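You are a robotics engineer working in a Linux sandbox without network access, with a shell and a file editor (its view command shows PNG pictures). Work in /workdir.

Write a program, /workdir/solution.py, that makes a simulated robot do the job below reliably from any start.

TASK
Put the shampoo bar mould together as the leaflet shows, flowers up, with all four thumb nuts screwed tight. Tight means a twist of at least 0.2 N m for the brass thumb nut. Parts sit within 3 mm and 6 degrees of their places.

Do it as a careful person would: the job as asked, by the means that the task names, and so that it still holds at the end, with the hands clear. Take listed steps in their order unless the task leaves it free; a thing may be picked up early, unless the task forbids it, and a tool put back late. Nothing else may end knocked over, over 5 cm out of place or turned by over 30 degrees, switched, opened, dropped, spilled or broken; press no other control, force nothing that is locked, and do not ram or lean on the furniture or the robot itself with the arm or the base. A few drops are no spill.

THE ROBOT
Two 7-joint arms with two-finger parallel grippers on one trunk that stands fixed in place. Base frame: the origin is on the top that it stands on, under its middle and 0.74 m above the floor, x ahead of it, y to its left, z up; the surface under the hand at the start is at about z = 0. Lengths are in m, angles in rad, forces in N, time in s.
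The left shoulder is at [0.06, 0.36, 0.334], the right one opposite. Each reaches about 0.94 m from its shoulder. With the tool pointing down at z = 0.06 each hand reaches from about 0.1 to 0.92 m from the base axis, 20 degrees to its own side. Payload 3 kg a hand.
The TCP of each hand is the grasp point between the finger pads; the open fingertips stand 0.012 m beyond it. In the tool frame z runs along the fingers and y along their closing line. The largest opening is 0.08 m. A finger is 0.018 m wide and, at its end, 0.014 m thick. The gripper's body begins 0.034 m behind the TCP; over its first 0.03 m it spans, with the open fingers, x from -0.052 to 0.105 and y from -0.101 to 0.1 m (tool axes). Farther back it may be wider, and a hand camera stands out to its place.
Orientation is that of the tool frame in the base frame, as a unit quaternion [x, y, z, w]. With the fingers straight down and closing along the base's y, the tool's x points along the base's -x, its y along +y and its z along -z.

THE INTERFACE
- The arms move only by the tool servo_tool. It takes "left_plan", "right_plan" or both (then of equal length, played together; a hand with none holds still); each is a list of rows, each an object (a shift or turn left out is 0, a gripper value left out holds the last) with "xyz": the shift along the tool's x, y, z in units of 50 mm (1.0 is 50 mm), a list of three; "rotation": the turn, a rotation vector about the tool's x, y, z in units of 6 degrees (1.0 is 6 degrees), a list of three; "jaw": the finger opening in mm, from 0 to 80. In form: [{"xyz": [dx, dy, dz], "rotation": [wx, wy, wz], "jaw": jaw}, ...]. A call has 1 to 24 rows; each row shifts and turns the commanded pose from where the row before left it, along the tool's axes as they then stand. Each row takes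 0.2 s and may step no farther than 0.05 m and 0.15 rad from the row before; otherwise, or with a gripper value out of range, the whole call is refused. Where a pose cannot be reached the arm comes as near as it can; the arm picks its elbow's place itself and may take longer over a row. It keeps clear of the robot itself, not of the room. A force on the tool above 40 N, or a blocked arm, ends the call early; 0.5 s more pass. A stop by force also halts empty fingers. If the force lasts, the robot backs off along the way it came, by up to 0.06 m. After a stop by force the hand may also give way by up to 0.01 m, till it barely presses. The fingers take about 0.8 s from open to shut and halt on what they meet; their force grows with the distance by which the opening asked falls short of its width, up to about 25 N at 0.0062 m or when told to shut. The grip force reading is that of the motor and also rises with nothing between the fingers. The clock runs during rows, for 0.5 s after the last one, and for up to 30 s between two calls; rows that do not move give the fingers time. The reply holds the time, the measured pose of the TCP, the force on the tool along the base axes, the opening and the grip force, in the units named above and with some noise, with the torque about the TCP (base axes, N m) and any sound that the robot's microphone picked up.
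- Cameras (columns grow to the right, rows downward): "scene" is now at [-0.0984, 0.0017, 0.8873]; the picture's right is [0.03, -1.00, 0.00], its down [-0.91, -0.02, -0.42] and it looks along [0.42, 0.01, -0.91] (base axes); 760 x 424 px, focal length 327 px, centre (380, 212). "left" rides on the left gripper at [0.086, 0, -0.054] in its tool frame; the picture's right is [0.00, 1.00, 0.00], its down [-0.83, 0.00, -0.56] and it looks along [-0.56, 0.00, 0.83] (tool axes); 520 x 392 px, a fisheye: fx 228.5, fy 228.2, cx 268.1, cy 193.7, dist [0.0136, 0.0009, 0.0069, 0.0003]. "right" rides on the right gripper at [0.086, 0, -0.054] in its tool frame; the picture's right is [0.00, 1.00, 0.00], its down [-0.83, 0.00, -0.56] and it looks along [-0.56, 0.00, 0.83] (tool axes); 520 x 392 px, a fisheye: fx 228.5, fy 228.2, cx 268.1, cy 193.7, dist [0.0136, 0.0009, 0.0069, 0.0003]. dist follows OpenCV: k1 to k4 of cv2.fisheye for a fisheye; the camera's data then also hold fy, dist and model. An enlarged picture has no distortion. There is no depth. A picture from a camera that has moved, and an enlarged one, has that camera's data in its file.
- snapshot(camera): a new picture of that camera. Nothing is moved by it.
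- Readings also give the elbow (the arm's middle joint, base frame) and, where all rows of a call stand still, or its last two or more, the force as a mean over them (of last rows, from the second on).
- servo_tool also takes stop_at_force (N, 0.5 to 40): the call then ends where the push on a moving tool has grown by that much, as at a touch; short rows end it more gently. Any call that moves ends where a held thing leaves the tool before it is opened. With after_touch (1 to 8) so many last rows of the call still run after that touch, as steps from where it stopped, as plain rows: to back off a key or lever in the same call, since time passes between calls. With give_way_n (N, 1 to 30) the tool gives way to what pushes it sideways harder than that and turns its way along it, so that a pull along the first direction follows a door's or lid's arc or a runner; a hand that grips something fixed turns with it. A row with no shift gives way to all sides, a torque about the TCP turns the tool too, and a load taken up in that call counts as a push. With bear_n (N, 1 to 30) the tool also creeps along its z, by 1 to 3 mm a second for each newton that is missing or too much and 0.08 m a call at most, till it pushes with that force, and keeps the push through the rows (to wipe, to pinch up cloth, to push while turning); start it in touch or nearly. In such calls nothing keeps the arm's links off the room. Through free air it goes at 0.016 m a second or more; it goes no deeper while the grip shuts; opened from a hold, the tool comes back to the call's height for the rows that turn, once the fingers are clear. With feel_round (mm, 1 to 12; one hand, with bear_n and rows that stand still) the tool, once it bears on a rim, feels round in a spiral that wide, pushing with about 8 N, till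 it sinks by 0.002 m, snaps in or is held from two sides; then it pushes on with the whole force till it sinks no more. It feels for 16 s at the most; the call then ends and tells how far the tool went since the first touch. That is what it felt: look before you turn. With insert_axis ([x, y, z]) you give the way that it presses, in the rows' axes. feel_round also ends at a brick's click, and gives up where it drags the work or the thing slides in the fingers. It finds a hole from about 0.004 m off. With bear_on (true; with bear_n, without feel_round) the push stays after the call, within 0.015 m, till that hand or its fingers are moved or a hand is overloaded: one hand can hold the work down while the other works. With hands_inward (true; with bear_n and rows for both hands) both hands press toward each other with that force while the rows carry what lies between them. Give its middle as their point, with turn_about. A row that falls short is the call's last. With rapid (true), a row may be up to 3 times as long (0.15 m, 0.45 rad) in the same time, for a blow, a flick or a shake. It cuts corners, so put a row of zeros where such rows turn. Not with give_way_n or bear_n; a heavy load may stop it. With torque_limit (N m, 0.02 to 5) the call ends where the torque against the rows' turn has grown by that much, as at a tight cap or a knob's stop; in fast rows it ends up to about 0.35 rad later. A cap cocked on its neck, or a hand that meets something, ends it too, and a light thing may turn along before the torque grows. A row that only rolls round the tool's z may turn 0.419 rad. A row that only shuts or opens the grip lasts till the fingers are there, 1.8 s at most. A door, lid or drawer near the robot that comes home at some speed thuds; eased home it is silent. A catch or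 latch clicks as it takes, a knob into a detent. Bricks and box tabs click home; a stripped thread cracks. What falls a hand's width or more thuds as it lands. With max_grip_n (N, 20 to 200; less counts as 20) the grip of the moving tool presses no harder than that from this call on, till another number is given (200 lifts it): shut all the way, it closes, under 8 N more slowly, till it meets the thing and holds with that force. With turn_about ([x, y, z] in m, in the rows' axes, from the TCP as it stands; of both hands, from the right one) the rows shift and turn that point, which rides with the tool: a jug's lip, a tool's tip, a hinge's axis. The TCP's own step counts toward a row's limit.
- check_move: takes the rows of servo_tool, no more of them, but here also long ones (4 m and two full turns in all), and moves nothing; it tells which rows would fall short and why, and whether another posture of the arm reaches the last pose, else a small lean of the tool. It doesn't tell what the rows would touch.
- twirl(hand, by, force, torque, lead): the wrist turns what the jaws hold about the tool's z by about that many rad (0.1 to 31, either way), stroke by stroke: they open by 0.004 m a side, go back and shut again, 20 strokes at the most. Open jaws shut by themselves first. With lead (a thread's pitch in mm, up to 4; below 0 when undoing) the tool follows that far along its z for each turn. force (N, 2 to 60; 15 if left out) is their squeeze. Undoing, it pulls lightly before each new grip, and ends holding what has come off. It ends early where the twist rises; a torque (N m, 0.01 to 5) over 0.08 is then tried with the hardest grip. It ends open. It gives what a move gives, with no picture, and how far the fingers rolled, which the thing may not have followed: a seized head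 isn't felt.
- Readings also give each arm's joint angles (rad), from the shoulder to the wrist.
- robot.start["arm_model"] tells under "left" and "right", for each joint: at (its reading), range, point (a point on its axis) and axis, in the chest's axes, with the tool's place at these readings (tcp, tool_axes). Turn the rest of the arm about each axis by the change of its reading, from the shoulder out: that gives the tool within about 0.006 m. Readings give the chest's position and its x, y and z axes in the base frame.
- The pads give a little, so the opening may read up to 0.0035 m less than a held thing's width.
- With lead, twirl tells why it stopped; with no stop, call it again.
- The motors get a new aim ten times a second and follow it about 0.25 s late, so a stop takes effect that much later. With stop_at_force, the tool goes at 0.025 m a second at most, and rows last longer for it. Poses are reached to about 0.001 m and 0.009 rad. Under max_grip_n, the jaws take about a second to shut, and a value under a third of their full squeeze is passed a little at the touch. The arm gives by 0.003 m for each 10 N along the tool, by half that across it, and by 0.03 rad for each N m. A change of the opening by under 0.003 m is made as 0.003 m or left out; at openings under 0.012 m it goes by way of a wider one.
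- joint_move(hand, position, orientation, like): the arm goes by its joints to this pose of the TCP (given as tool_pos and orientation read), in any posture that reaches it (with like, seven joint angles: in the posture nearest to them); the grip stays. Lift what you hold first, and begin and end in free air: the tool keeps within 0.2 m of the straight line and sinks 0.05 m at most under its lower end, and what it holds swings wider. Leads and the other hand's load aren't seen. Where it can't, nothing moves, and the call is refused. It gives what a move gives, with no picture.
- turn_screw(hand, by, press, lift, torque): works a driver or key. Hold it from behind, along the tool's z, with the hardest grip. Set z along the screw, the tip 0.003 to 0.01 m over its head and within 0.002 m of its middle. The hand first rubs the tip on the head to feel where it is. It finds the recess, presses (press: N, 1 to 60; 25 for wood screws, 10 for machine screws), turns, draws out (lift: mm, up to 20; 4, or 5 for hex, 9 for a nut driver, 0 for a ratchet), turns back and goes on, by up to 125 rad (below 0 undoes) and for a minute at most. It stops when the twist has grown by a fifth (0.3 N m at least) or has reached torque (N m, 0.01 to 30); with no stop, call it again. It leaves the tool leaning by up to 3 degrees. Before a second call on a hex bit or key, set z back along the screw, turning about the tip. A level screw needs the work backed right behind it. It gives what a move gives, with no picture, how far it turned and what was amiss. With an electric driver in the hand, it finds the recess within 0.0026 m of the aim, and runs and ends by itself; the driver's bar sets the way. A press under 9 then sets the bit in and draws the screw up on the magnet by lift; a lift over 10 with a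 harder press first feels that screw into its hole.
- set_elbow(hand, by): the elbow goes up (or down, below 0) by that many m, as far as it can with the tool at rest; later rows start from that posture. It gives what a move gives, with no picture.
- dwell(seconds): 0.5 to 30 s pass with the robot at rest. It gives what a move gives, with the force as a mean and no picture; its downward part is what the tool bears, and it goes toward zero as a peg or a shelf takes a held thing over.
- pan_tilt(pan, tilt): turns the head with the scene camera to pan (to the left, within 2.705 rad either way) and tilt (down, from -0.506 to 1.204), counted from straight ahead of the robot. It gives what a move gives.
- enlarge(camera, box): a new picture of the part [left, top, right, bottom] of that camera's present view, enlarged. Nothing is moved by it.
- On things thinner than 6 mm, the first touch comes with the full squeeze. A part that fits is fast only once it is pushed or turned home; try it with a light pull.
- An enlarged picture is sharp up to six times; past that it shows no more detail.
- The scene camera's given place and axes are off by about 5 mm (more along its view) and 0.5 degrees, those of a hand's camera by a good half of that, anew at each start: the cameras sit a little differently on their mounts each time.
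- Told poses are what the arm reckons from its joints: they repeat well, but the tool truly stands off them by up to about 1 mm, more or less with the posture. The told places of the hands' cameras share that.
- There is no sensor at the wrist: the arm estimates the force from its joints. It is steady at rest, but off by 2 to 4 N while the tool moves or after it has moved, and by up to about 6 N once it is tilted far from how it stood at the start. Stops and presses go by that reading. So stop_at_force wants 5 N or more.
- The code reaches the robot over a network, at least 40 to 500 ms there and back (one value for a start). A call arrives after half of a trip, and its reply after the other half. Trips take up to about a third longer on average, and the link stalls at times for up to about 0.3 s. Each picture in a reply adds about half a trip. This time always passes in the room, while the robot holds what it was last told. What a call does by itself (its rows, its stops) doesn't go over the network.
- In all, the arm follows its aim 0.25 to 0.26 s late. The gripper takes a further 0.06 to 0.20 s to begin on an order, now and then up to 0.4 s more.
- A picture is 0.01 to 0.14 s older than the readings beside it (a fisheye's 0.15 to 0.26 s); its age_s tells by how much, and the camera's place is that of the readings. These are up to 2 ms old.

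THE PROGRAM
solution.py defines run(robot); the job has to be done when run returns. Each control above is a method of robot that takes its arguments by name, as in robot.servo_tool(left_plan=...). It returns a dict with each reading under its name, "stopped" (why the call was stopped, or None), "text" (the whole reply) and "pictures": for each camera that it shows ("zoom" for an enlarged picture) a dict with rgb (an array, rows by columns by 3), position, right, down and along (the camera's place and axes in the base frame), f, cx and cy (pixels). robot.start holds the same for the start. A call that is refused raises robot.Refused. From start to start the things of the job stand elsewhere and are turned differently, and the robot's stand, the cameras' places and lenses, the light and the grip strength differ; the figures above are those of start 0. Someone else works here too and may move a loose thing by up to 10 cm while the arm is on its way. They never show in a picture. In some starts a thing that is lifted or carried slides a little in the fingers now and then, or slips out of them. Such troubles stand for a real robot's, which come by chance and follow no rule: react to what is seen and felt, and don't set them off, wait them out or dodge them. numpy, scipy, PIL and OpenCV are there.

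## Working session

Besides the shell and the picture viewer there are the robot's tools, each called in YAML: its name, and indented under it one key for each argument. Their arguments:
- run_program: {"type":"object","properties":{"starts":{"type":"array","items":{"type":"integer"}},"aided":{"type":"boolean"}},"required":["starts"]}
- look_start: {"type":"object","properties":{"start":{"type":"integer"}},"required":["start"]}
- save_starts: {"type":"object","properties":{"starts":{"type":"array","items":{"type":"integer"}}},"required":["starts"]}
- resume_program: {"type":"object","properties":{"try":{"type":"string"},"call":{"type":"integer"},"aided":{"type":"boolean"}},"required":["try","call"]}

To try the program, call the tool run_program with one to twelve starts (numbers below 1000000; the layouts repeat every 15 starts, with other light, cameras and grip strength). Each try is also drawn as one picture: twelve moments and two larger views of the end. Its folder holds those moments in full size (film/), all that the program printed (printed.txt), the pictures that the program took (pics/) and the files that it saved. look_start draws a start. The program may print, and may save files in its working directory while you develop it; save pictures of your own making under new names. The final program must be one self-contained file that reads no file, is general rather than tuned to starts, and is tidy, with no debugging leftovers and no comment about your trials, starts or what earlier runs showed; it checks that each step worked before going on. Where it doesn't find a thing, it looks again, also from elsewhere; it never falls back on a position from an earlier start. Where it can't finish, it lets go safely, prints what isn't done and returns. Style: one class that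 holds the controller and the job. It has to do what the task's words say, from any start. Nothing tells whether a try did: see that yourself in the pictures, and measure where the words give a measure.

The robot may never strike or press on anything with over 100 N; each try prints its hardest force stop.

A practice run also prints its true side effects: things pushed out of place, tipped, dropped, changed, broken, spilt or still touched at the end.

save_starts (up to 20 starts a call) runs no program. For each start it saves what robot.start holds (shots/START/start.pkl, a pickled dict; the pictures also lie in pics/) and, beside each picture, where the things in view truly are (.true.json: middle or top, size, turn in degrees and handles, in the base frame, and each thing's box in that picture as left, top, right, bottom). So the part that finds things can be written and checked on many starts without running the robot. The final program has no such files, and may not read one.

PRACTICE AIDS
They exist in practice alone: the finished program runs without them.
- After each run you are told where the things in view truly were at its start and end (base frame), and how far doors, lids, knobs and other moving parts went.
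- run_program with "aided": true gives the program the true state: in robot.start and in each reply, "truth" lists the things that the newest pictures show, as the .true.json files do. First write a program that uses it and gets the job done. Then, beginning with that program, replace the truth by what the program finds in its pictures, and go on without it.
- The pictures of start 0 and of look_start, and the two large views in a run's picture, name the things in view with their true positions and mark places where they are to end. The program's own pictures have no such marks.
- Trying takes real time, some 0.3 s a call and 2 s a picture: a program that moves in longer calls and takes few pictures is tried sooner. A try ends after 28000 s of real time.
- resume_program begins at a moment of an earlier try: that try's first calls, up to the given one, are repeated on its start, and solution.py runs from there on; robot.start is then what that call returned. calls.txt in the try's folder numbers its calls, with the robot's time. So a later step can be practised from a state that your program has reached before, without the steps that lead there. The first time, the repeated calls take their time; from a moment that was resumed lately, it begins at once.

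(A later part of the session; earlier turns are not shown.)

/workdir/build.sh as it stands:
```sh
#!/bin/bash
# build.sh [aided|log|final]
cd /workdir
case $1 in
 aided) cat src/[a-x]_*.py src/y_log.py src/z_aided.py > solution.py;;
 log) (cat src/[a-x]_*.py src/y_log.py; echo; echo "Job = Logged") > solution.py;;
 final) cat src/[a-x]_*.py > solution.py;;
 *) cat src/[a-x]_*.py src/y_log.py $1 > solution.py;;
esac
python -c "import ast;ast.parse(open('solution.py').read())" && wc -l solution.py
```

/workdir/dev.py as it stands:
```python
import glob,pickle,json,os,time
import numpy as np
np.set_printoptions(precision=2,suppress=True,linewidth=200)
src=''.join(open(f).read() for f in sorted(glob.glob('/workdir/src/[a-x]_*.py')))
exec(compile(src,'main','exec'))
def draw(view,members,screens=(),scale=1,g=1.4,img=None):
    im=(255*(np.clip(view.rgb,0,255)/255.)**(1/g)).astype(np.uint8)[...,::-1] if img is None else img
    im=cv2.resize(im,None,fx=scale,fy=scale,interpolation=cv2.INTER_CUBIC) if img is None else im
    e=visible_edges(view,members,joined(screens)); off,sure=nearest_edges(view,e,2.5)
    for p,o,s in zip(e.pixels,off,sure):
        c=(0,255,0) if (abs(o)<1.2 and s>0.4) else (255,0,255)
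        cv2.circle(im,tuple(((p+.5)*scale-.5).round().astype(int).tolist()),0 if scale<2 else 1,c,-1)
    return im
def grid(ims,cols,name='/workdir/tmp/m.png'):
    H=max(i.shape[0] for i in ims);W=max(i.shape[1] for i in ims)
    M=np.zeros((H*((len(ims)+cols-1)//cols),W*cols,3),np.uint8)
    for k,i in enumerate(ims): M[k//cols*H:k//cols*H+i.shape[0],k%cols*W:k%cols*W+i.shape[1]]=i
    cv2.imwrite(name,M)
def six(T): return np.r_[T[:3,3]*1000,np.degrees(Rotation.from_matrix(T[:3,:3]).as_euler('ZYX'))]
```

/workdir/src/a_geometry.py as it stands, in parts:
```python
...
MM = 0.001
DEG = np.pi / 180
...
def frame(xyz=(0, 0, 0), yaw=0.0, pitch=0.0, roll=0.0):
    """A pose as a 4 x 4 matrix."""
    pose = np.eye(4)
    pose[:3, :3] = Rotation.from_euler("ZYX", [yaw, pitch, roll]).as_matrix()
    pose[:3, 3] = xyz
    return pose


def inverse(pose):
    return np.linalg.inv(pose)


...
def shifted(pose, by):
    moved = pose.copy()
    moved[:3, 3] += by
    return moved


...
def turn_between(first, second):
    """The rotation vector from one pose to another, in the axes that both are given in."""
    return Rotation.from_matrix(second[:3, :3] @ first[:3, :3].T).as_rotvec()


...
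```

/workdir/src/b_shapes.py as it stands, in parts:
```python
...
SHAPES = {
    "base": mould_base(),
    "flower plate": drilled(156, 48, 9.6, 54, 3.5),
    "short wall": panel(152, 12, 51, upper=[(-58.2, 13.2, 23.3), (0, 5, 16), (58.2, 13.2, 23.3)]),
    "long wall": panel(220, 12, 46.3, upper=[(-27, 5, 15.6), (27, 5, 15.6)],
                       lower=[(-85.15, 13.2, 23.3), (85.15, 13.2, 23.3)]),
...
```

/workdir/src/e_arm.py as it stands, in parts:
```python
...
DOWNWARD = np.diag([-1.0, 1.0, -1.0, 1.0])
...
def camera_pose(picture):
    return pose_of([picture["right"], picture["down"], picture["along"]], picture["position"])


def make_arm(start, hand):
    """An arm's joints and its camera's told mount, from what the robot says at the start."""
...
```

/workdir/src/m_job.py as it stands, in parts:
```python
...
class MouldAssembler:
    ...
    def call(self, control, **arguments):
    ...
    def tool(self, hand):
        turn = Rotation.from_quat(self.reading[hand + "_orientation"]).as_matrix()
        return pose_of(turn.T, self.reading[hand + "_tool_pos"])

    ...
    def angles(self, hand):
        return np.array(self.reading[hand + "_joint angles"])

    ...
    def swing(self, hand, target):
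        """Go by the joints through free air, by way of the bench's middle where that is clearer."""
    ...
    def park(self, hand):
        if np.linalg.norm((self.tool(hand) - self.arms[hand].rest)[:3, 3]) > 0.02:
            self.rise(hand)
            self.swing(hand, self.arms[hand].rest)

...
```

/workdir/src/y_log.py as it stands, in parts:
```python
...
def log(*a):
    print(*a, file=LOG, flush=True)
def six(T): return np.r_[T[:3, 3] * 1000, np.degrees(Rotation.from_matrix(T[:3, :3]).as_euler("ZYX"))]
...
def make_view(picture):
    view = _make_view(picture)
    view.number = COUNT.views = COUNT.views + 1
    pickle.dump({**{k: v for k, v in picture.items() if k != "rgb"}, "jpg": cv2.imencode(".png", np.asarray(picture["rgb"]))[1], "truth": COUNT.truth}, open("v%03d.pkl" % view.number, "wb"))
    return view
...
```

run_program:
  starts: [1]
  aided: true

```text
start 1: the program ran to its end; ended at 72 s after 47 calls; force stops 0; side effects: mo floor0 is still touched; picture: runs/011_start1/film.png
truly, at the start (base frame, m): mould base middle [0.284, 0.112, 0.053], turned 97.0 degrees; flower plate middle [0.428, -0.07, 0.013], turned 0.0 degrees; short wall middle [0.368, 0.372, 0.034], turned 0.0 degrees; long wall middle [0.368, 0.28, 0.031], turned 0.0 degrees; short divider middle [0.428, -0.205, 0.026], turned 0.0 degrees; clamp bar middle [0.379, 0.505, 0.014], turned 7.0 degrees; flower plate middle [0.428, -0.148, 0.013], turned 0.0 degrees; short wall middle [0.368, 0.418, 0.034], turned 0.0 degrees; long wall middle [0.368, 0.326, 0.031], turned 0.0 degrees; short divider middle [0.428, -0.252, 0.026], turned 0.0 degrees; clamp bar middle [0.308, -0.15, 0.014], turned -90.0 degrees; long divider middle [0.493, 0.11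, 0.031], turned -90.0 degrees; brass thumb nut middle [0.097, -0.019, 0.007], turned -63.0 degrees; brass thumb nut middle [0.231, -0.155, 0.015], turned -76.0 degrees; brass thumb nut middle [0.273, -0.324, 0.007], turned -179.0 degrees; brass thumb nut middle [0.164, -0.176, 0.007], turned 29.0 degrees
truly, at the end (base frame, m): mould base middle [0.284, 0.112, 0.053], turned 97.0 degrees; flower plate middle [0.31, 0.116, 0.042], turned 96.0 degrees; short wall middle [0.368, 0.372, 0.034], turned 0.0 degrees; long wall middle [0.368, 0.28, 0.031], turned 0.0 degrees; short divider middle [0.428, -0.205, 0.026], turned 0.0 degrees; clamp bar middle [0.379, 0.505, 0.014], turned 7.0 degrees; flower plate middle [0.428, -0.148, 0.013], turned 0.0 degrees; short wall middle [0.368, 0.418, 0.034], turned 0.0 degrees; long wall middle [0.368, 0.326, 0.031], turned 0.0 degrees; short divider middle [0.428, -0.252, 0.026], turned 0.0 degrees; clamp bar middle [0.308, -0.15, 0.014], turned -90.0 degrees; long divider middle [0.493, 0.11, 0.031], turned -90.0 degrees; brass thumb nut middle [0.097, -0.019, 0.007], turned -63.0 degrees; brass thumb nut middle [0.231, -0.155, 0.015], turned -76.0 degrees; brass thumb nut middle [0.273, -0.324, 0.007], turned -179.0 degrees; brass thumb nut middle [0.164, -0.176, 0.007], turned 29.0 degrees
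mishap at call 47 the flower plate doesn't go in
Traceback (most recent call last):
  File "solution.py", line 1118, in run
    job.work()
    ~~~~~~~~^^
  File "solution.py", line 1044, in work
    self.fill(seat)
    ~~~~~~~~~^^^^^^
  File "solution.py", line 1106, in fill
    super().fill(seat)
    ~~~~~~~~~~~~^^^^^^
  File "solution.py", line 1027, in fill
    (self.screw_on if seat.kind == "thumb nut" else self.insert)(plan, seat)
    ~~~~~~~~~~~~~~~~~~~~~~~~~~~~~~~~~~~~~~~~~~~~~~~~~~~~~~~~~~~~^^^^^^^^^^^^
  File "solution.py", line 1001, in insert
    raise RuntimeError(f"the {seat.kind} doesn't go in")
RuntimeError: the flower plate doesn't go in

filled 0 calls 47 views 10 time 71.5
```

```bash
cd /workdir; cut -c1-230 runs/011_start1/log.txt | tail -48; cat > show.py <<'E'
# show.py run fitnumbers... : draws fits
from dev import *
import sys
def load(run,n):
    p=pickle.load(open(f'{run}/v{n:03d}.pkl','rb')); p['rgb']=cv2.imdecode(p['jpg'],1); return p
def getfit(run,k):
    f=pickle.load(open(run+'/fits.pkl','rb'))[k]
    views=[]
    for n,pose,sc in f['views']:
        v=make_view(load(run,n)); v.tool=v.pose.copy(); v.pose=pose; v.screens=sc; views.append(v)
    return f,views,[(SHAPES[k],a) for k,a in f['members']]
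if __name__=='__main__':
    run=glob.glob('/workdir/runs/%03d_*'%int(sys.argv[1]))[0]; ims=[]
    for a in sys.argv[2:]:
        im=None
        for k in a.split('+'):
            f,views,mem=getfit(run,int(k))
            im=draw(views[0],[(s,f['result']@at) for s,at in mem],f['screens'],scale=float(os.environ.get('S',1.5)),img=im)
        ims.append(im)
    grid(ims,int(os.environ.get('C',2)))
E
```

```text
  24 39.5s servo r [427.1 -69.9  84.3   0.1   0.1  -0.1] w 69.9 F [ 0.2 -1.3 -2.5] T [0.14, -0.02, -0.01]  
      | right joints allow a turn about the tool's z of: [2.094, -5.061]
    fit#8 v[7] flower plate [426.3 -70.3   8.8  -0.2   0.1   0.1] d [-1.7 -0.3  0.8  0.1  0.1 -0.2] sup 0.98 n 207 truth-est [ 1.7  0.3 -0.6] yaw 0.2 tilt 0
  26 41.5s servo r [426.5 -70.9  45.9  -0.2   0.3   0.1] w 61.9 F [ 0.2 -2.1 -2.1] T [0.11, 0.0, 0.0]  
      | right joints allow a turn about the tool's z of: [2.269, -5.061]
  27 42.9s servo r [426.3 -69.6  46.1  -0.2   0.3   0.1] w 61.9 F [-0.7 -1.6 -1.9] T [0.03, -0.12, -0.03]  
      | right joints allow a turn about the tool's z of: [2.094, -5.061]
  28 44.4s servo r [426.4 -70.7  46.   -0.2  -0.2   0.1] w 61.9 F [-1.6 -0.3 -1.6] T [-0.03, -0.14, -0.08]  
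      | right joints allow a turn about the tool's z of: [2.269, -5.061]
  29 45.9s servo r [426.5 -70.7  45.9  -0.2   0.3   0.1] w 61.9 F [-0.9 -1.6 -2.7] T [0.08, -0.02, -0.04]  
      | right joints allow a turn about the tool's z of: [2.269, -5.061]
  30 47.7s servo r [426.3 -69.8  25.2  -0.3  -0.1   0.1] w 61.9 F [-0.5 -0.7 -0.7] T [0.05, 0.03, 0.03] {'stop_at_force': 8} 
      | right joints allow a turn about the tool's z of: [2.269, -5.061]
  31 49.5s servo r [426.4 -69.6  25.2  -0.2  -0.2   0.1] w 47.6 F [-0.9 -1.7  0.3] T [0.09, 0.2, 0.11]  
      | right joints allow a turn about the tool's z of: [2.269, -5.061]
  32 51.1s servo r [426.7 -70.7  46.2  -0.2   0.3   0.1] w 47.6 F [-0.6 -0.3 -3.5] T [0.09, -0.03, 0.02] {'stop_at_force': 15} 
      | right joints allow a turn about the tool's z of: [2.269, -5.061]
  33 52.2s servo r [426.1 -70.   85.2  -0.2   0.3   0.1] w 47.6 F [ 0.8 -2.6 -3.8] T [0.23, 0.15, 0.11]  
      | right joints allow a turn about the tool's z of: [2.094, -5.061]
  34 53.6s servo r [425.7 -69.6 210.6  -0.2   0.3   0.1] w 47.6 F [ 0.5 -2.  -3.8] T [0.2, 0.03, -0.04]  
      | right joints allow a turn about the tool's z of: [1.396, -4.363]
  35 56.2s joint r [309.6 114.8 209.6  96.   -0.2  -0. ] w 47.6 F [-0.6  0.6 -1.6] T [-0.08, -0.06, -0.08]  
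    fit#9 v[8] base [282.8 112.3   8.2  96.2  -0.2   0.1] d [-0.1  0.5 -0.   0.  -0.  -0.1] sup 0.80 n 201 truth-est [ 1.2 -0.3 35.1] yaw 0.8 tilt 0
    fit#10 v[8] flower plate [308.8 115.9 193.2  96.   -0.2  -0. ] d [ 0.1 -0.5  0.5  0.1  0.   0. ] sup 0.84 n 203 truth-est [ 0.2  1.2 -0. ] yaw 0.0 tilt 0
  37 59.2s servo r [309.  114.8  74.7  96.5  -0.1   0.1] w 47.6 F [ 0.8 -1.  -2.5] T [0.08, 0.27, 0.03]  
      | right joints allow a turn about the tool's z of: [3.316, -3.665]
  38 60.7s servo r [309.1 114.9  74.5  96.5  -0.2   0.5] w 47.6 F [-0.7 -1.2 -2.8] T [0.06, 0.18, 0.08]  
      | right joints allow a turn about the tool's z of: [3.316, -3.665]
  39 62.1s servo r [309.  115.3  74.6  96.   -0.1   0.1] w 47.6 F [-1.2 -0.4 -4.6] T [-0.08, -0.07, 0.12]  
      | right joints allow a turn about the tool's z of: [3.316, -3.665]
    fit#11 v[9] base [283.2 111.9   8.4  96.2  -0.2   0.1] d [ 0.5 -0.4  0.2 -0.   0.  -0. ] sup 0.84 n 236 truth-est [ 0.8  0.1 34.9] yaw 0.8 tilt 0
    fit#12 v[9] flower plate [308.3 116.5  57.9  96.   -0.1  -0.1] d [ 0.  -0.  -0.1  0.   0.   0. ] sup 0.83 n 203 truth-est [ 0.7  0.5 -0.7] yaw 0.0 tilt 0
  41 63.9s servo r [310.4 115.1  60.   96.1  -0.4   0.4] w 47.6 F [-0.6 -3.  -3.6] T [0.31, -0.13, -0.07]  
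      | right joints allow a turn about the tool's z of: [3.316, -3.665]
  42 65.4s servo r [309.3 114.9  61.   96.1  -0.4   0.4] w 47.6 F [ 1.4 -2.1 -3.2] T [0.27, 0.18, -0.11]  
      | right joints allow a turn about the tool's z of: [3.316, -3.665]
  43 66.8s servo r [309.3 115.   60.7  96.6   0.1   0.4] w 47.6 F [ 0.5 -1.5 -2.6] T [0.1, 0.08, 0.01]  
      | right joints allow a turn about the tool's z of: [3.316, -3.665]
    fit#13 v[10] base [283.  111.9   8.3  96.2  -0.2   0.1] d [-0.2 -0.  -0.1  0.  -0.   0. ] sup 0.86 n 195 truth-est [ 1.   0.2 34.9] yaw 0.8 tilt 0
    fit#14 v[10] flower plate [308.1 116.2  44.1  96.6   0.1   0.3] d [-0.  0.  0.  0.  0. -0.] sup 0.82 n 203 truth-est [0.9 0.8 0.1] yaw 0.4 tilt 0
  45 68.6s servo r [309.6 113.7  60.2  96.2  -0.2   0.2] w 47.6 F [ 0.6  0.5 -3. ] T [-0.07, 0.06, 0.1]  
      | right joints allow a turn about the tool's z of: [3.316, -3.84]
  46 70.0s servo r [309.6 115.   61.1  96.2  -0.2   0.2] w 47.6 F [ 0.3  0.1 -3.5] T [-0.14, 0.1, 0.06]  
      | right joints allow a turn about the tool's z of: [3.316, -3.665]
  47 71.5s servo r [310.  114.5  54.   96.2  -0.1   0.1] w 47.6 F [-0.3  0.   1.7] T [0.02, -0.1, -0.05] {'stop_at_force': 8} STOP stopped in row 4 (right hand): the force on the tool changed by as much as was asked; the commanded
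      | right joints allow a turn about the tool's z of: [3.316, -3.665] / stopped in row 4 (right hand): the force on the tool changed by as much as was asked; the commanded pose now lies on the row's line, as far along as the to
MISHAP the flower plate doesn't go in
FILL flower plate filled 0 real 139 s
```

```bash
cd /workdir && sed -i '/joints allow/!b' src/y_log.py && cut -c1-200 runs/011_start1/log.txt | grep -v "joints allow" | head -34; ls -l --time-style=full-iso runs/011_start1 | awk '{print $7,$9}' | head -30; cat > t1.py <<'E'
from show import *
st=pickle.load(open('shots/1/start.pkl','rb'))
a=make_arm(st,'right'); print(six(a.camera), st['right_tool_pos'], six(a.tool))
for n in (4,5,6,7,8,9,10):
    p=load('runs/011_start1',n); print(n,six(camera_pose(p)@inverse(a.camera)@DOWNWARD),p.get('age_s'))
E
python t1.py; S=1.4 python show.py 11 8 13+14
```

```text
  1 1.9s joint l [419.2 410.1 593.9   9.8  -0.2  -0. ] w 80.1 F [-0.8 -0.1 -0.6] T [0.14, -0.12, -0.05]  
  2 3.8s joint r [ 419.5 -410.4  594.3   -9.8   -0.1    0. ] w 80.1 F [ 0.4 -0.8 -1.5] T [0.08, 0.03, 0.02]  
  4 8.0s joint l [ 287.4  107.6  209.8 -177.8    0.2   -0.1] w 80.1 F [1.1 1.3 0. ] T [-0.06, -0.04, -0.06]  
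  5 8.8s servo l [ 287.7  107.7  210.  -177.7    0.1    0. ] w 80.1 F [0.9 1.2 0.1] T [-0.05, -0.05, -0.07]  
  7 12.1s joint l [287.6 107.9 209.7 -87.9   0.2   0. ] w 80.1 F [1.1 1.3 0.4] T [0.06, 0.0, -0.08]  
  8 12.9s servo l [287.6 107.9 209.7 -88.1   0.2   0. ] w 80.1 F [1.1 1.3 0.5] T [0.06, 0.01, -0.08]  
  10 16.1s joint l [287.6 107.9 210.1   2.4  -0.1   0.1] w 80.1 F [0.9 0.3 1.6] T [-0.01, -0.08, 0.02]  
  11 17.0s servo l [287.6 107.9 210.    2.2  -0.1   0.1] w 80.1 F [0.9 0.2 1.7] T [0.0, -0.08, 0.02]  
    fit#0 v[1, 2, 3] base [281.6 110.1   9.   96.5   0.2   0.5] d [-2.4 -1.9  0.8 -0.2  0.5 -0.5] sup 0.52 n 1141 truth-est [ 2.3  1.9 34.2] yaw 0.5 tilt 0
    fit#1 v[1] base [281.6 115.3  10.1  96.4  -0.1  -0.2] d [-0.1  5.2  1.1  0.4 -0.7 -0.1] sup 0.92 n 370 truth-est [ 2.5 -3.3 33.1] yaw 0.6 tilt 0
    fit#2 v[2] base [280.7 110.1   9.9  96.4  -0.2   0.3] d [-0.9 -0.   0.9  0.4 -0.2 -0.1] sup 0.85 n 405 truth-est [ 3.2  1.9 33.4] yaw 0.6 tilt 0
    fit#3 v[3] base [286.4 109.4   9.9  96.3   0.2   0.2] d [ 4.7 -0.7  0.9  0.  -0.3 -0.2] sup 0.88 n 365 truth-est [-2.4  2.6 33.3] yaw 0.7 tilt 0
MOUNT left [ 2.5 -3.6 -0.8  0.   0.1 -0.3] [283.8 112.4   9.   96.4   0.1   0.3]
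  13 20.1s joint l [419.5 410.4 593.5   9.8   0.   -0.1] w 80.1 F [0.6 0.  0.2] T [0.02, -0.17, 0.01]  
  14 24.1s joint r [ 283.6  112.3  209.7 -165.4   -0.1    0.1] w 80.1 F [-0.4 -1.5 -1.1] T [0.21, -0.09, 0.11]  
  15 24.9s servo r [ 283.7  112.2  209.5 -165.4   -0.     0.1] w 80.1 F [-0.6 -1.5 -1.1] T [0.27, -0.14, 0.02]  
  17 28.1s joint r [283.8 112.3 209.3 104.7  -0.2  -0. ] w 80.1 F [ 2.1 -0.5 -2. ] T [0.09, 0.16, 0.03]  
  18 29.0s servo r [283.9 112.3 209.2 104.8  -0.2  -0. ] w 80.1 F [ 2.1 -0.7 -2.1] T [0.11, 0.18, 0.03]  
  20 32.2s joint r [283.7 112.3 209.4  14.5   0.2   0.1] w 80.1 F [-2.  -1.5  0.1] T [0.11, -0.14, 0.05]  
  21 33.0s servo r [283.7 112.4 209.4  14.6   0.2   0.1] w 80.1 F [-2.  -1.5 -0.2] T [0.11, -0.16, 0.05]  
    fit#4 v[4, 5, 6] base [282.3 110.9   8.2  96.5  -0.1   0.2] d [-1.5 -1.5 -0.8  0.2 -0.1  0.1] sup 0.65 n 1122 truth-est [ 1.7  1.1 35. ] yaw 0.5 tilt 0
    fit#5 v[4] base [283.6 110.9   8.2  96.5  -0.    0.1] d [ 1.3 -0.   0.  -0.1 -0.1  0. ] sup 0.89 n 363 truth-est [ 0.4  1.1 35. ] yaw 0.5 tilt 0
    fit#6 v[5] base [281.8 110.9   8.1  96.5  -0.2  -0. ] d [-0.5 -0.  -0.2  0.1 -0.2  0. ] sup 0.88 n 398 truth-est [ 2.2  1.2 35.2] yaw 0.5 tilt 0
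    fit#7 v[6] base [282.1 113.2   8.1  96.5  -0.1  -0.1] d [-0.2  2.3 -0.1  0.  -0.3 -0. ] sup 0.89 n 363 truth-est [ 1.9 -1.2 35.1] yaw 0.5 tilt 0
MOUNT right [-1.2  0.6  0.3  0.2 -0.1  0. ] [282.8 111.8   8.2  96.3  -0.2   0.1]
TAKE flower plate [428. -70.   8.   0.   0.   0.] right grip [ 0.  0. 17.  0.  0.  0.] roll 0 cost 3.1 open 62/62 drop 0.0
  23 37.5s joint r [428.3 -70.1 210.2  -0.   -0.2   0.1] w 80.1 F [-1.7  0.7 -3.6] T [-0.02, -0.21, 0.1]  
  24 39.5s servo r [427.1 -69.9  84.3   0.1   0.1  -0.1] w 69.9 F [ 0.2 -1.3 -2.5] T [0.14, -0.02, -0.01]  
    fit#8 v[7] flower plate [426.3 -70.3   8.8  -0.2   0.1   0.1] d [-1.7 -0.3  0.8  0.1  0.1 -0.2] sup 0.98 n 207 truth-est [ 1.7  0.3 -0.6] yaw 0.2 tilt 0
  26 41.5s servo r [426.5 -70.9  45.9  -0.2   0.3   0.1] w 61.9 F [ 0.2 -2.1 -2.1] T [0.11, 0.0, 0.0]  
  27 42.9s servo r [426.3 -69.6  46.1  -0.2   0.3   0.1] w 61.9 F [-0.7 -1.6 -1.9] T [0.03, -0.12, -0.03]  
  28 44.4s servo r [426.4 -70.7  46.   -0.2  -0.2   0.1] w 61.9 F [-1.6 -0.3 -1.6] T [-0.03, -0.14, -0.08]  
  29 45.9s servo r [426.5 -70.7  45.9  -0.2   0.3   0.1] w 61.9 F [-0.9 -1.6 -2.7] T [0.08, -0.02, -0.04]  
  30 47.7s servo r [426.3 -69.8  25.2  -0.3  -0.1   0.1] w 61.9 F [-0.5 -0.7 -0.7] T [0.05, 0.03, 0.03] {'stop_at_force': 8} 
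 
00:00:00.000000000 calls.txt
00:32:02.394874370 film
00:00:00.000000000 film.png
00:29:53.025478504 fits.pkl
00:29:53.014869642 log.txt
00:29:31.750820882 pics
00:29:53.022869642 printed.txt
00:26:08.186523116 solution.py
00:26:29.607030029 v001.pkl
00:26:40.728340486 v002.pkl
00:26:53.149929246 v003.pkl
00:27:13.645090574 v004.pkl
00:27:23.128116629 v005.pkl
00:27:34.006314180 v006.pkl
00:27:55.059346235 v007.pkl
00:28:52.460256054 v008.pkl
00:29:12.504788419 v009.pkl
00:29:31.784280490 v010.pkl
[ 87.39  -0.05 -54.02  90.08  -0.   -34.16] [0.471, -0.225, 0.3279] [ 470.79 -225.01  327.9  -179.96    0.01 -179.99]
4 [ 281.22  111.87  209.9  -165.43   -0.14    0.08] 0.205
5 [282.41 113.2  209.73 104.81  -0.16   0.06] 0.213
6 [283.84 112.89 209.8   14.61   0.19   0.16] 0.22
7 [427.09 -70.05  84.72   0.07   0.11  -0.12] 0.207
8 [308.33 115.8  210.11  95.99  -0.21   0.09] 0.214
9 [307.75 116.48  74.67  95.98  -0.19   0.09] 0.226
10 [307.66 116.22  60.81  96.56   0.05   0.45] 0.225
```

View /workdir/tmp/m.png

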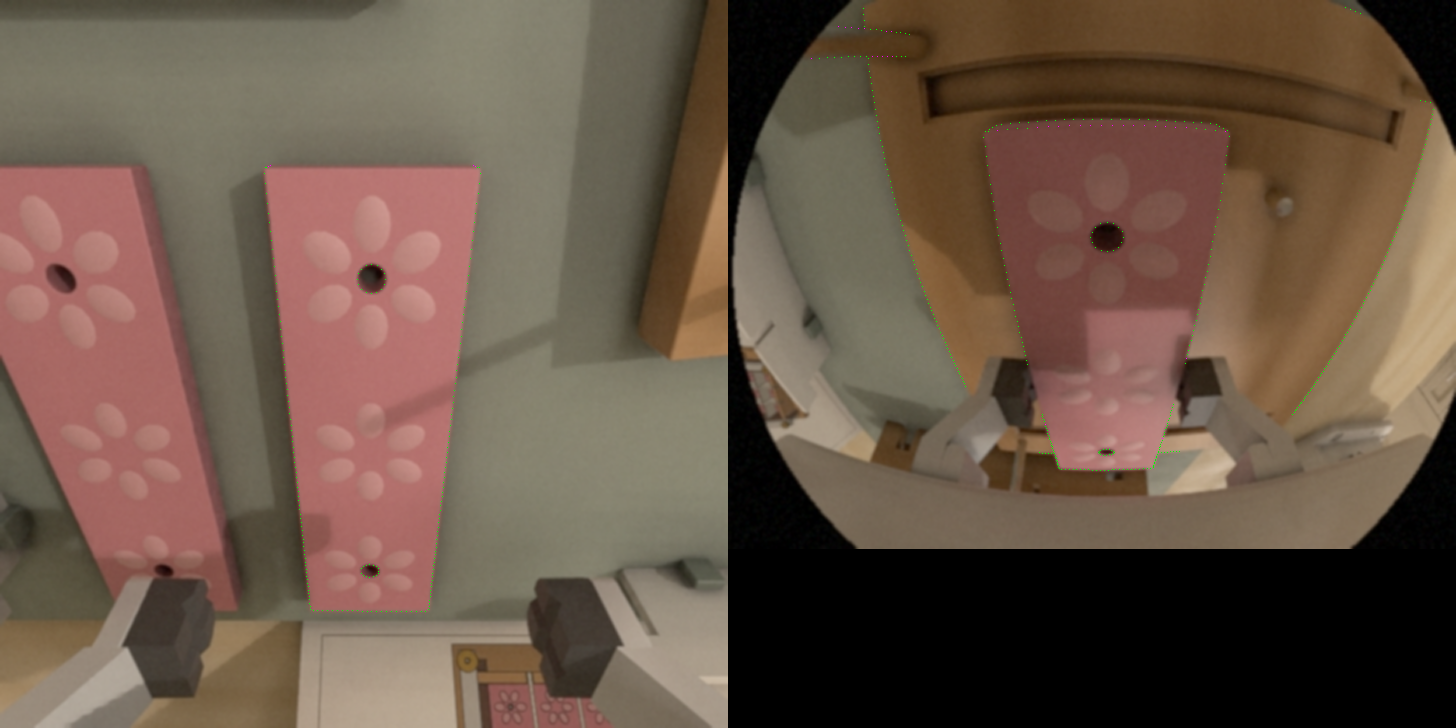

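```bash
cd /workdir && tail -40 runs/007_start12/solution.py | cut -c1-220; cut -c1-160 runs/007_start12/printed.txt | tail -60
```

```text
        r=s.r.enlarge(camera=h,box=b); z=r['pictures']['zoom']; z['tool']=s.pose(h); z['box']=b; z['hand']=h; z['truth']=r.get('truth')
        s.save(name,z); return z
    def view(s,h,P,yaw,pitch,dist):
        # camera looks at P; pitch: extra tilt about tool y
        R=down(yaw)@Rot.from_euler('y',-pitch).as_matrix()
        c=np.array(P)-dist*(R@np.array([-0.5622,0,0.827]))
        p=c-R@np.array([0.086,0,-0.054])
        print('view',p)
        r=s.move(h,p,R)
        s.call('dwell',seconds=0.5)
        print(s.pose(h)[0]-p)
def run(robot):
    h=H(robot)
    D=np.radians
    np.set_printoptions(precision=4,suppress=True,linewidth=200)
    h.move('right',[0.40,-0.35,0.33],down(0))
    h.move('left',[0.45,0.25,0.33],down(0))
    h.move('left',[0.40,0.11,0.2],down(D(-90)),jaw=20)
    h.view('right',[0.40,0.11,0.24],D(90),D(50),0.42)
    print(h.pose('left'))
    h.zoom('right',[0.40,0.11,0.26],75,'g0');h.zoom('right',[0.40,0.11,0.21],33,'g1')
    h.move('left',[0.40,0.11,0.2],down(D(0)))
    print(h.pose('left'))
    h.zoom('right',[0.37,0.11,0.26],75,'g2')
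    h.view('right',[0.52,0.11,0.08],D(90),D(40),0.42)
    h.zoom('right',[0.52,0.0,0.08],100,'g3');h.zoom('right',[0.493,0.06,0.03],33,'g4')
    h.move('right',[0.40,-0.35,0.25],down(0))
    for hand,y in (('left',1),('right',-1)):
        pass
    h.move('left',[0.30,0.62,0.33],down(D(20)))
    h.move('right',[0.3,-0.2,0.2],down(0))
    for P in [(0.058,-0.233),(0.063,-0.12),(0.071,0.043),(0.097,-0.019),(0.125,-0.241),(0.113,-0.209),(0.199,-0.377),(0.195,-0.315)]:
        for yaw in (-60,0,60,90,120,150,180,210,240,270):
            p0,R0=h.pose('right'); R=R0; rows=[];p=p0
            for pp,yy in (((0.25,-0.1,0.15),yaw/2),(P+(0.15,),yaw),(P+(0.014,),yaw)):
                R1=down(D(yy)); rows.append({'xyz':(R.T@(np.array(pp)-p)/0.05).tolist(),'rotation':(Rot.from_matrix(R.T@R1).as_rotvec()/D(6)).tolist()});R=R1;p=np.array(pp)
            print(P,yaw,robot.check_move(right_plan=rows)['text'][:230])
    h.move('right',[0.33,-0.52,0.33],down(D(-10)))
    print(h.last['text'])
    r=robot.snapshot(camera='scene'); h.save('sc',r['pictures']['scene'])
(0.125, -0.241) 150 right hand would fall short: row 2, 3 (row 2: joint 4 at its end (1 is at the shoulder); short by 0.123 m and 0.855 rad; no clear posture re
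(0.125, -0.241) 180 right hand would fall short: row 2, 3 (row 2: joint 2, 4 at its end (1 is at the shoulder); short by 0.122 m and 0.995 rad; no clear posture
(0.125, -0.241) 210 right hand would fall short: row 2, 3 (row 2: joint 4 at its end (1 is at the shoulder); short by 0.123 m and 1.204 rad; no clear posture re
(0.125, -0.241) 240 right hand would fall short: row 2, 3 (row 2: joint 2, 4 at its end (1 is at the shoulder); short by 0.122 m and 1.344 rad; no clear posture
(0.125, -0.241) 270 right hand would fall short: row 2, 3 (row 2: joint 2, 4 at its end (1 is at the shoulder); short by 0.122 m and 1.501 rad; no clear posture
(0.113, -0.209) -60 right hand would fall short: row 2, 3 (row 2: joint 4 at its end (1 is at the shoulder); short by 0.107 m and 0.314 rad; no clear posture re
(0.113, -0.209) 0 right hand would fall short: row 2, 3 (row 2: joint 4 at its end (1 is at the shoulder); short by 0.107 m and 0.0 rad; no clear posture reache
(0.113, -0.209) 60 right hand would fall short: row 2, 3 (row 2: joint 4 at its end (1 is at the shoulder); short by 0.107 m and 0.314 rad; no clear posture rea
(0.113, -0.209) 90 right hand would fall short: row 2, 3 (row 2: joint 2, 4 at its end (1 is at the shoulder); short by 0.106 m and 0.471 rad; no clear posture 
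(0.113, -0.209) 120 right hand would fall short: row 2, 3 (row 2: joint 2, 4 at its end (1 is at the shoulder); short by 0.106 m and 0.611 rad; no clear posture
(0.113, -0.209) 150 right hand would fall short: row 2, 3 (row 2: joint 4 at its end (1 is at the shoulder); short by 0.107 m and 0.803 rad; no clear posture re
(0.113, -0.209) 180 right hand would fall short: row 2, 3 (row 2: joint 2, 4 at its end (1 is at the shoulder); short by 0.106 m and 0.942 rad; no clear posture
(0.113, -0.209) 210 right hand would fall short: row 2, 3 (row 2: joint 2, 4 at its end (1 is at the shoulder); short by 0.105 m and 1.082 rad; another posture 
(0.113, -0.209) 240 right hand would fall short: row 2, 3 (row 2: joint 2, 4 at its end (1 is at the shoulder); short by 0.106 m and 1.257 rad; another posture 
(0.113, -0.209) 270 right hand would fall short: row 2, 3 (row 2: joint 2, 4 at its end (1 is at the shoulder); short by 0.106 m and 1.414 rad; another posture 
(0.199, -0.377) -60 right hand would fall short: row 2, 3 (row 2: joint 4 at its end (1 is at the shoulder); short by 0.208 m and 0.384 rad; no clear posture re
(0.199, -0.377) 0 right hand would fall short: row 2, 3 (row 2: joint 4 at its end (1 is at the shoulder); short by 0.208 m and 0.0 rad; no clear posture reache
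(0.199, -0.377) 60 right hand would fall short: row 2, 3 (row 2: joint 4 at its end (1 is at the shoulder); short by 0.208 m and 0.384 rad; no clear posture rea
(0.199, -0.377) 90 right hand would fall short: row 2, 3 (row 2: joint 4 at its end (1 is at the shoulder); short by 0.208 m and 0.576 rad; no clear posture rea
(0.199, -0.377) 120 right hand would fall short: row 2, 3 (row 2: joint 4 at its end (1 is at the shoulder); short by 0.208 m and 0.768 rad; no clear posture re
(0.199, -0.377) 150 right hand would fall short: row 2, 3 (row 2: joint 2, 4 at its end (1 is at the shoulder); short by 0.206 m and 0.96 rad; no clear posture 
(0.199, -0.377) 180 right hand would fall short: row 2, 3 (row 2: joint 2, 4 at its end (1 is at the shoulder); short by 0.206 m and 1.134 rad; no clear posture
(0.199, -0.377) 210 right hand would fall short: row 2, 3 (row 2: joint 2, 4 at its end (1 is at the shoulder); short by 0.207 m and 1.344 rad; no clear posture
(0.199, -0.377) 240 right hand would fall short: row 2, 3 (row 2: joint 2, 4 at its end (1 is at the shoulder); short by 0.206 m and 1.518 rad; no clear posture
(0.199, -0.377) 270 right hand would fall short: row 2, 3 (row 2: joint 2, 4 at its end (1 is at the shoulder); short by 0.206 m and 1.71 rad; no clear posture 
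(0.195, -0.315) -60 right hand would fall short: row 2, 3 (row 2: joint 4 at its end (1 is at the shoulder); short by 0.151 m and 0.349 rad; no clear posture re
(0.195, -0.315) 0 right hand would fall short: row 2, 3 (row 2: joint 4 at its end (1 is at the shoulder); short by 0.151 m and 0.0 rad; no clear posture reache
(0.195, -0.315) 60 right hand would fall short: row 2, 3 (row 2: joint 4 at its end (1 is at the shoulder); short by 0.151 m and 0.349 rad; no clear posture rea
(0.195, -0.315) 90 right hand would fall short: row 2, 3 (row 2: joint 4 at its end (1 is at the shoulder); short by 0.154 m and 0.541 rad; no clear posture rea
(0.195, -0.315) 120 right hand would fall short: row 2, 3 (row 2: joint 4 at its end (1 is at the shoulder); short by 0.153 m and 0.716 rad; no clear posture re
(0.195, -0.315) 150 right hand would fall short: row 2, 3 (row 2: joint 2, 4 at its end (1 is at the shoulder); short by 0.149 m and 0.873 rad; no clear posture
(0.195, -0.315) 180 right hand would fall short: row 2, 3 (row 2: joint 4 at its end (1 is at the shoulder); short by 0.151 m and 1.065 rad; no clear posture re
(0.195, -0.315) 210 right hand would fall short: row 2, 3 (row 2: joint 4 at its end (1 is at the shoulder); short by 0.151 m and 1.257 rad; no clear posture re
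(0.195, -0.315) 240 right hand would fall short: row 2, 3 (row 2: joint 4 at its end (1 is at the shoulder); short by 0.15 m and 1.414 rad; no clear posture rea
(0.195, -0.315) 270 right hand would fall short: row 2, 3 (row 2: joint 4 at its end (1 is at the shoulder); short by 0.15 m and 1.588 rad; no clear posture rea
stopped stopped in row 9 (right hand): the force on the tool passed its limit at 40 N (the readings are from after the stop); the commanded pose is now the meas
time: 44.1
left_tool_pos: [0.3001, 0.6196, 0.3302]
left_orientation: [-0.174, 0.985, -0.001, 0.002]
left_contact_force: [0.7, -0.3, 1.0]
left_wrist_torque: [0.12, 0.06, -0.03]
left_grip_width: 0.0202
left_grip_force: 0.0
left_joint angles: [-0.227, -0.714, -0.545, 2.644, -0.375, 1.161, -0.15]
left_elbow: [-0.0991, 0.3671, 0.6189]
right_tool_pos: [0.3209, -0.4403, 0.2994]
right_orientation: [0.068, 0.998, 0.004, 0.0]
right_contact_force: [1.3, 3.5, 0.1]
right_wrist_torque: [-0.27, -0.02, -0.04]
right_grip_width: 0.08
right_grip_force: 0.1
right_joint angles: [-0.658, -0.953, 0.351, 2.901, 0.316, 1.183, -0.438]
right_elbow: [-0.091, -0.2071, 0.58]
right joints allow a turn about the tool's z of: [3.142, -4.363]
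chest position: [0.0001, 0.0001, 0.334]
chest axes: [[1.0, 0.0, 0.0], [0.0, 1.0, 0.0], [0.0, 0.0, 1.0]]
head pan, tilt: [-0.016, 1.105]
hardest press of base, trunk or arm so far: 46 N
stops so far: 3, the hardest at 40 N
stopped in row 9 (right hand): the force on the tool passed its limit at 40 N (the readings are from after the stop); the commanded pose is now the measured one
```

```bash
cd /workdir && cat > tmp/x1.py <<'E'

class Job(Logged):
    def work(self):
        h = "right"
        self.park("left")
        cmd = frame([0.31, 0.115, 0.21], 96 * DEG) @ DOWNWARD
        self.swing(h, cmd)
        def show(tag):
            t = self.tool(h)
            log("E", tag, "%.1f" % self.reading["time"], np.round(np.r_[(t - cmd)[:3, 3] * 1000, np.degrees(turn_between(cmd, t))], 2).tolist(), self.reading[h + "_joint angles"])
        show("jm")
        def step(d, n=1, rest=0, tag=""):
            nonlocal cmd
            v = cmd[:3, :3].T @ np.array(d) * MM / n / 0.05
            self.call("servo_tool", right_plan=[{"xyz": v.tolist()}] * n + [{"xyz": [0, 0, 0]}] * rest)
            cmd = shifted(cmd, np.array(d) * MM); show(tag + str(d))
        step([0, 0, -60], 3)
        for _ in range(3): step([0, 0, 0])
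        for s in (1, -1):
            for _ in range(7): step([0.3 * s, 0, 0])
        step([0, 0, -10], 3); step([0, 0, -10], 3); step([0, 0, 20], 1); step([0, 0, -10], 3)
        step([3, 0, 0]); step([-3, 0, 0]); step([0, 3, 0]); step([0, -3, 0])
        for d in ([1, 0, 0], [-1, 0.5, 0], [0, -1, 0]):
            cmd = shifted(cmd, np.array(d) * MM)
            self.call("joint_move", hand=h, position=cmd[:3, 3].tolist(), orientation=Rotation.from_matrix(cmd[:3, :3]).as_quat().tolist(), like=self.angles(h).tolist()); show("jm" + str(d))
E
./build.sh tmp/x1.py
```

```text
1147 solution.py
```

run_program:
  starts: [1,16,31]
  aided: true

```text
start 1: the program ran to its end; ended at 31 s after 31 calls; force stops 0; side effects: none; picture: runs/012_start1/film.png
truly, at the start (base frame, m): mould base middle [0.284, 0.112, 0.053], turned 97.0 degrees; flower plate middle [0.428, -0.07, 0.013], turned 0.0 degrees; short wall middle [0.368, 0.372, 0.034], turned 0.0 degrees; long wall middle [0.368, 0.28, 0.031], turned 0.0 degrees; short divider middle [0.428, -0.205, 0.026], turned 0.0 degrees; clamp bar middle [0.379, 0.505, 0.014], turned 7.0 degrees; flower plate middle [0.428, -0.148, 0.013], turned 0.0 degrees; short wall middle [0.368, 0.418, 0.034], turned 0.0 degrees; long wall middle [0.368, 0.326, 0.031], turned 0.0 degrees; short divider middle [0.428, -0.252, 0.026], turned 0.0 degrees; clamp bar middle [0.308, -0.15, 0.014], turned -90.0 degrees; long divider middle [0.493, 0.11, 0.031], turned -90.0 degrees; brass thumb nut middle [0.097, -0.019, 0.007], turned -63.0 degrees; brass thumb nut middle [0.231, -0.155, 0.015], turned -76.0 degrees; brass thumb nut middle [0.273, -0.324, 0.007], turned -179.0 degrees; brass thumb nut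 middle [0.164, -0.176, 0.007], turned 29.0 degrees
truly, at the end (base frame, m): mould base middle [0.284, 0.112, 0.053], turned 97.0 degrees; flower plate middle [0.428, -0.07, 0.013], turned 0.0 degrees; short wall middle [0.368, 0.372, 0.034], turned 0.0 degrees; long wall middle [0.368, 0.28, 0.031], turned 0.0 degrees; short divider middle [0.428, -0.205, 0.026], turned 0.0 degrees; clamp bar middle [0.379, 0.505, 0.014], turned 7.0 degrees; flower plate middle [0.428, -0.148, 0.013], turned 0.0 degrees; short wall middle [0.368, 0.418, 0.034], turned 0.0 degrees; long wall middle [0.368, 0.326, 0.031], turned 0.0 degrees; short divider middle [0.428, -0.252, 0.026], turned 0.0 degrees; clamp bar middle [0.308, -0.15, 0.014], turned -90.0 degrees; long divider middle [0.493, 0.11, 0.031], turned -90.0 degrees; brass thumb nut middle [0.097, -0.019, 0.007], turned -63.0 degrees; brass thumb nut middle [0.231, -0.155, 0.015], turned -76.0 degrees; brass thumb nut middle [0.273, -0.324, 0.007], turned -179.0 degrees; brass thumb nut middle [0.164, -0.176, 0.007], turned 29.0 degrees
filled 0 calls 31 views 0 time 30.9

start 16: the program ran to its end; ended at 33 s after 31 calls; force stops 0; side effects: none; picture: runs/012_start16/film.png
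truly, at the start (base frame, m): mould base middle [0.284, 0.112, 0.053], turned 97.0 degrees; flower plate middle [0.428, -0.07, 0.013], turned 0.0 degrees; short wall middle [0.368, 0.372, 0.034], turned 0.0 degrees; long wall middle [0.368, 0.28, 0.031], turned 0.0 degrees; short divider middle [0.428, -0.205, 0.026], turned 0.0 degrees; clamp bar middle [0.379, 0.505, 0.014], turned 7.0 degrees; flower plate middle [0.428, -0.148, 0.013], turned 0.0 degrees; short wall middle [0.368, 0.418, 0.034], turned 0.0 degrees; long wall middle [0.368, 0.326, 0.031], turned 0.0 degrees; short divider middle [0.428, -0.252, 0.026], turned 0.0 degrees; clamp bar middle [0.308, -0.15, 0.014], turned -90.0 degrees; long divider middle [0.493, 0.11, 0.031], turned -90.0 degrees; brass thumb nut middle [0.097, -0.019, 0.007], turned -63.0 degrees; brass thumb nut middle [0.231, -0.155, 0.015], turned -76.0 degrees; brass thumb nut middle [0.273, -0.324, 0.007], turned -179.0 degrees; brass thumb nut middle [0.164, -0.176, 0.007], turned 29.0 degrees
truly, at the end (base frame, m): mould base middle [0.284, 0.112, 0.053], turned 97.0 degrees; flower plate middle [0.428, -0.07, 0.013], turned 0.0 degrees; short wall middle [0.368, 0.372, 0.034], turned 0.0 degrees; long wall middle [0.368, 0.28, 0.031], turned 0.0 degrees; short divider middle [0.428, -0.205, 0.026], turned 0.0 degrees; clamp bar middle [0.379, 0.505, 0.014], turned 7.0 degrees; flower plate middle [0.428, -0.148, 0.013], turned 0.0 degrees; short wall middle [0.368, 0.418, 0.034], turned 0.0 degrees; long wall middle [0.368, 0.326, 0.031], turned 0.0 degrees; short divider middle [0.428, -0.252, 0.026], turned 0.0 degrees; clamp bar middle [0.308, -0.15, 0.014], turned -90.0 degrees; long divider middle [0.493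, 0.11, 0.031], turned -90.0 degrees; brass thumb nut middle [0.097, -0.019, 0.007], turned -63.0 degrees; brass thumb nut middle [0.231, -0.155, 0.015], turned -76.0 degrees; brass thumb nut middle [0.273, -0.324, 0.007], turned -179.0 degrees; brass thumb nut middle [0.164, -0.176, 0.007], turned 29.0 degrees
filled 0 calls 31 views 0 time 33.3

start 31: the program ran to its end; ended at 31 s after 31 calls; force stops 0; side effects: none; picture: runs/012_start31/film.png
truly, at the start (base frame, m): mould base middle [0.284, 0.112, 0.053], turned 97.0 degrees; flower plate middle [0.428, -0.07, 0.013], turned 0.0 degrees; short wall middle [0.368, 0.372, 0.034], turned 0.0 degrees; long wall middle [0.368, 0.28, 0.031], turned 0.0 degrees; short divider middle [0.428, -0.205, 0.026], turned 0.0 degrees; clamp bar middle [0.379, 0.505, 0.014], turned 7.0 degrees; flower plate middle [0.428, -0.148, 0.013], turned 0.0 degrees; short wall middle [0.368, 0.418, 0.034], turned 0.0 degrees; long wall middle [0.368, 0.326, 0.031], turned 0.0 degrees; short divider middle [0.428, -0.252, 0.026], turned 0.0 degrees; clamp bar middle [0.308, -0.15, 0.014], turned -90.0 degrees; long divider middle [0.493, 0.11, 0.031], turned -90.0 degrees; brass thumb nut middle [0.097, -0.019, 0.007], turned -63.0 degrees; brass thumb nut middle [0.231, -0.155, 0.015], turned -76.0 degrees; brass thumb nut middle [0.273, -0.324, 0.007], turned -179.0 degrees; brass thumb nut middle [0.164, -0.176, 0.007], turned 29.0 degrees
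truly, at the end (base frame, m): mould base middle [0.284, 0.112, 0.053], turned 97.0 degrees; flower plate middle [0.428, -0.07, 0.013], turned 0.0 degrees; short wall middle [0.368, 0.372, 0.034], turned 0.0 degrees; long wall middle [0.368, 0.28, 0.031], turned 0.0 degrees; short divider middle [0.428, -0.205, 0.026], turned 0.0 degrees; clamp bar middle [0.379, 0.505, 0.014], turned 7.0 degrees; flower plate middle [0.428, -0.148, 0.013], turned 0.0 degrees; short wall middle [0.368, 0.418, 0.034], turned 0.0 degrees; long wall middle [0.368, 0.326, 0.031], turned 0.0 degrees; short divider middle [0.428, -0.252, 0.026], turned 0.0 degrees; clamp bar middle [0.308, -0.15, 0.014], turned -90.0 degrees; long divider middle [0.493, 0.11, 0.031], turned -90.0 degrees; brass thumb nut middle [0.097, -0.019, 0.007], turned -63.0 degrees; brass thumb nut middle [0.231, -0.155, 0.015], turned -76.0 degrees; brass thumb nut middle [0.273, -0.324, 0.007], turned -179.0 degrees; brass thumb nut middle [0.164, -0.176, 0.007], turned 29.0 degrees
filled 0 calls 31 views 0 time 31.4
```

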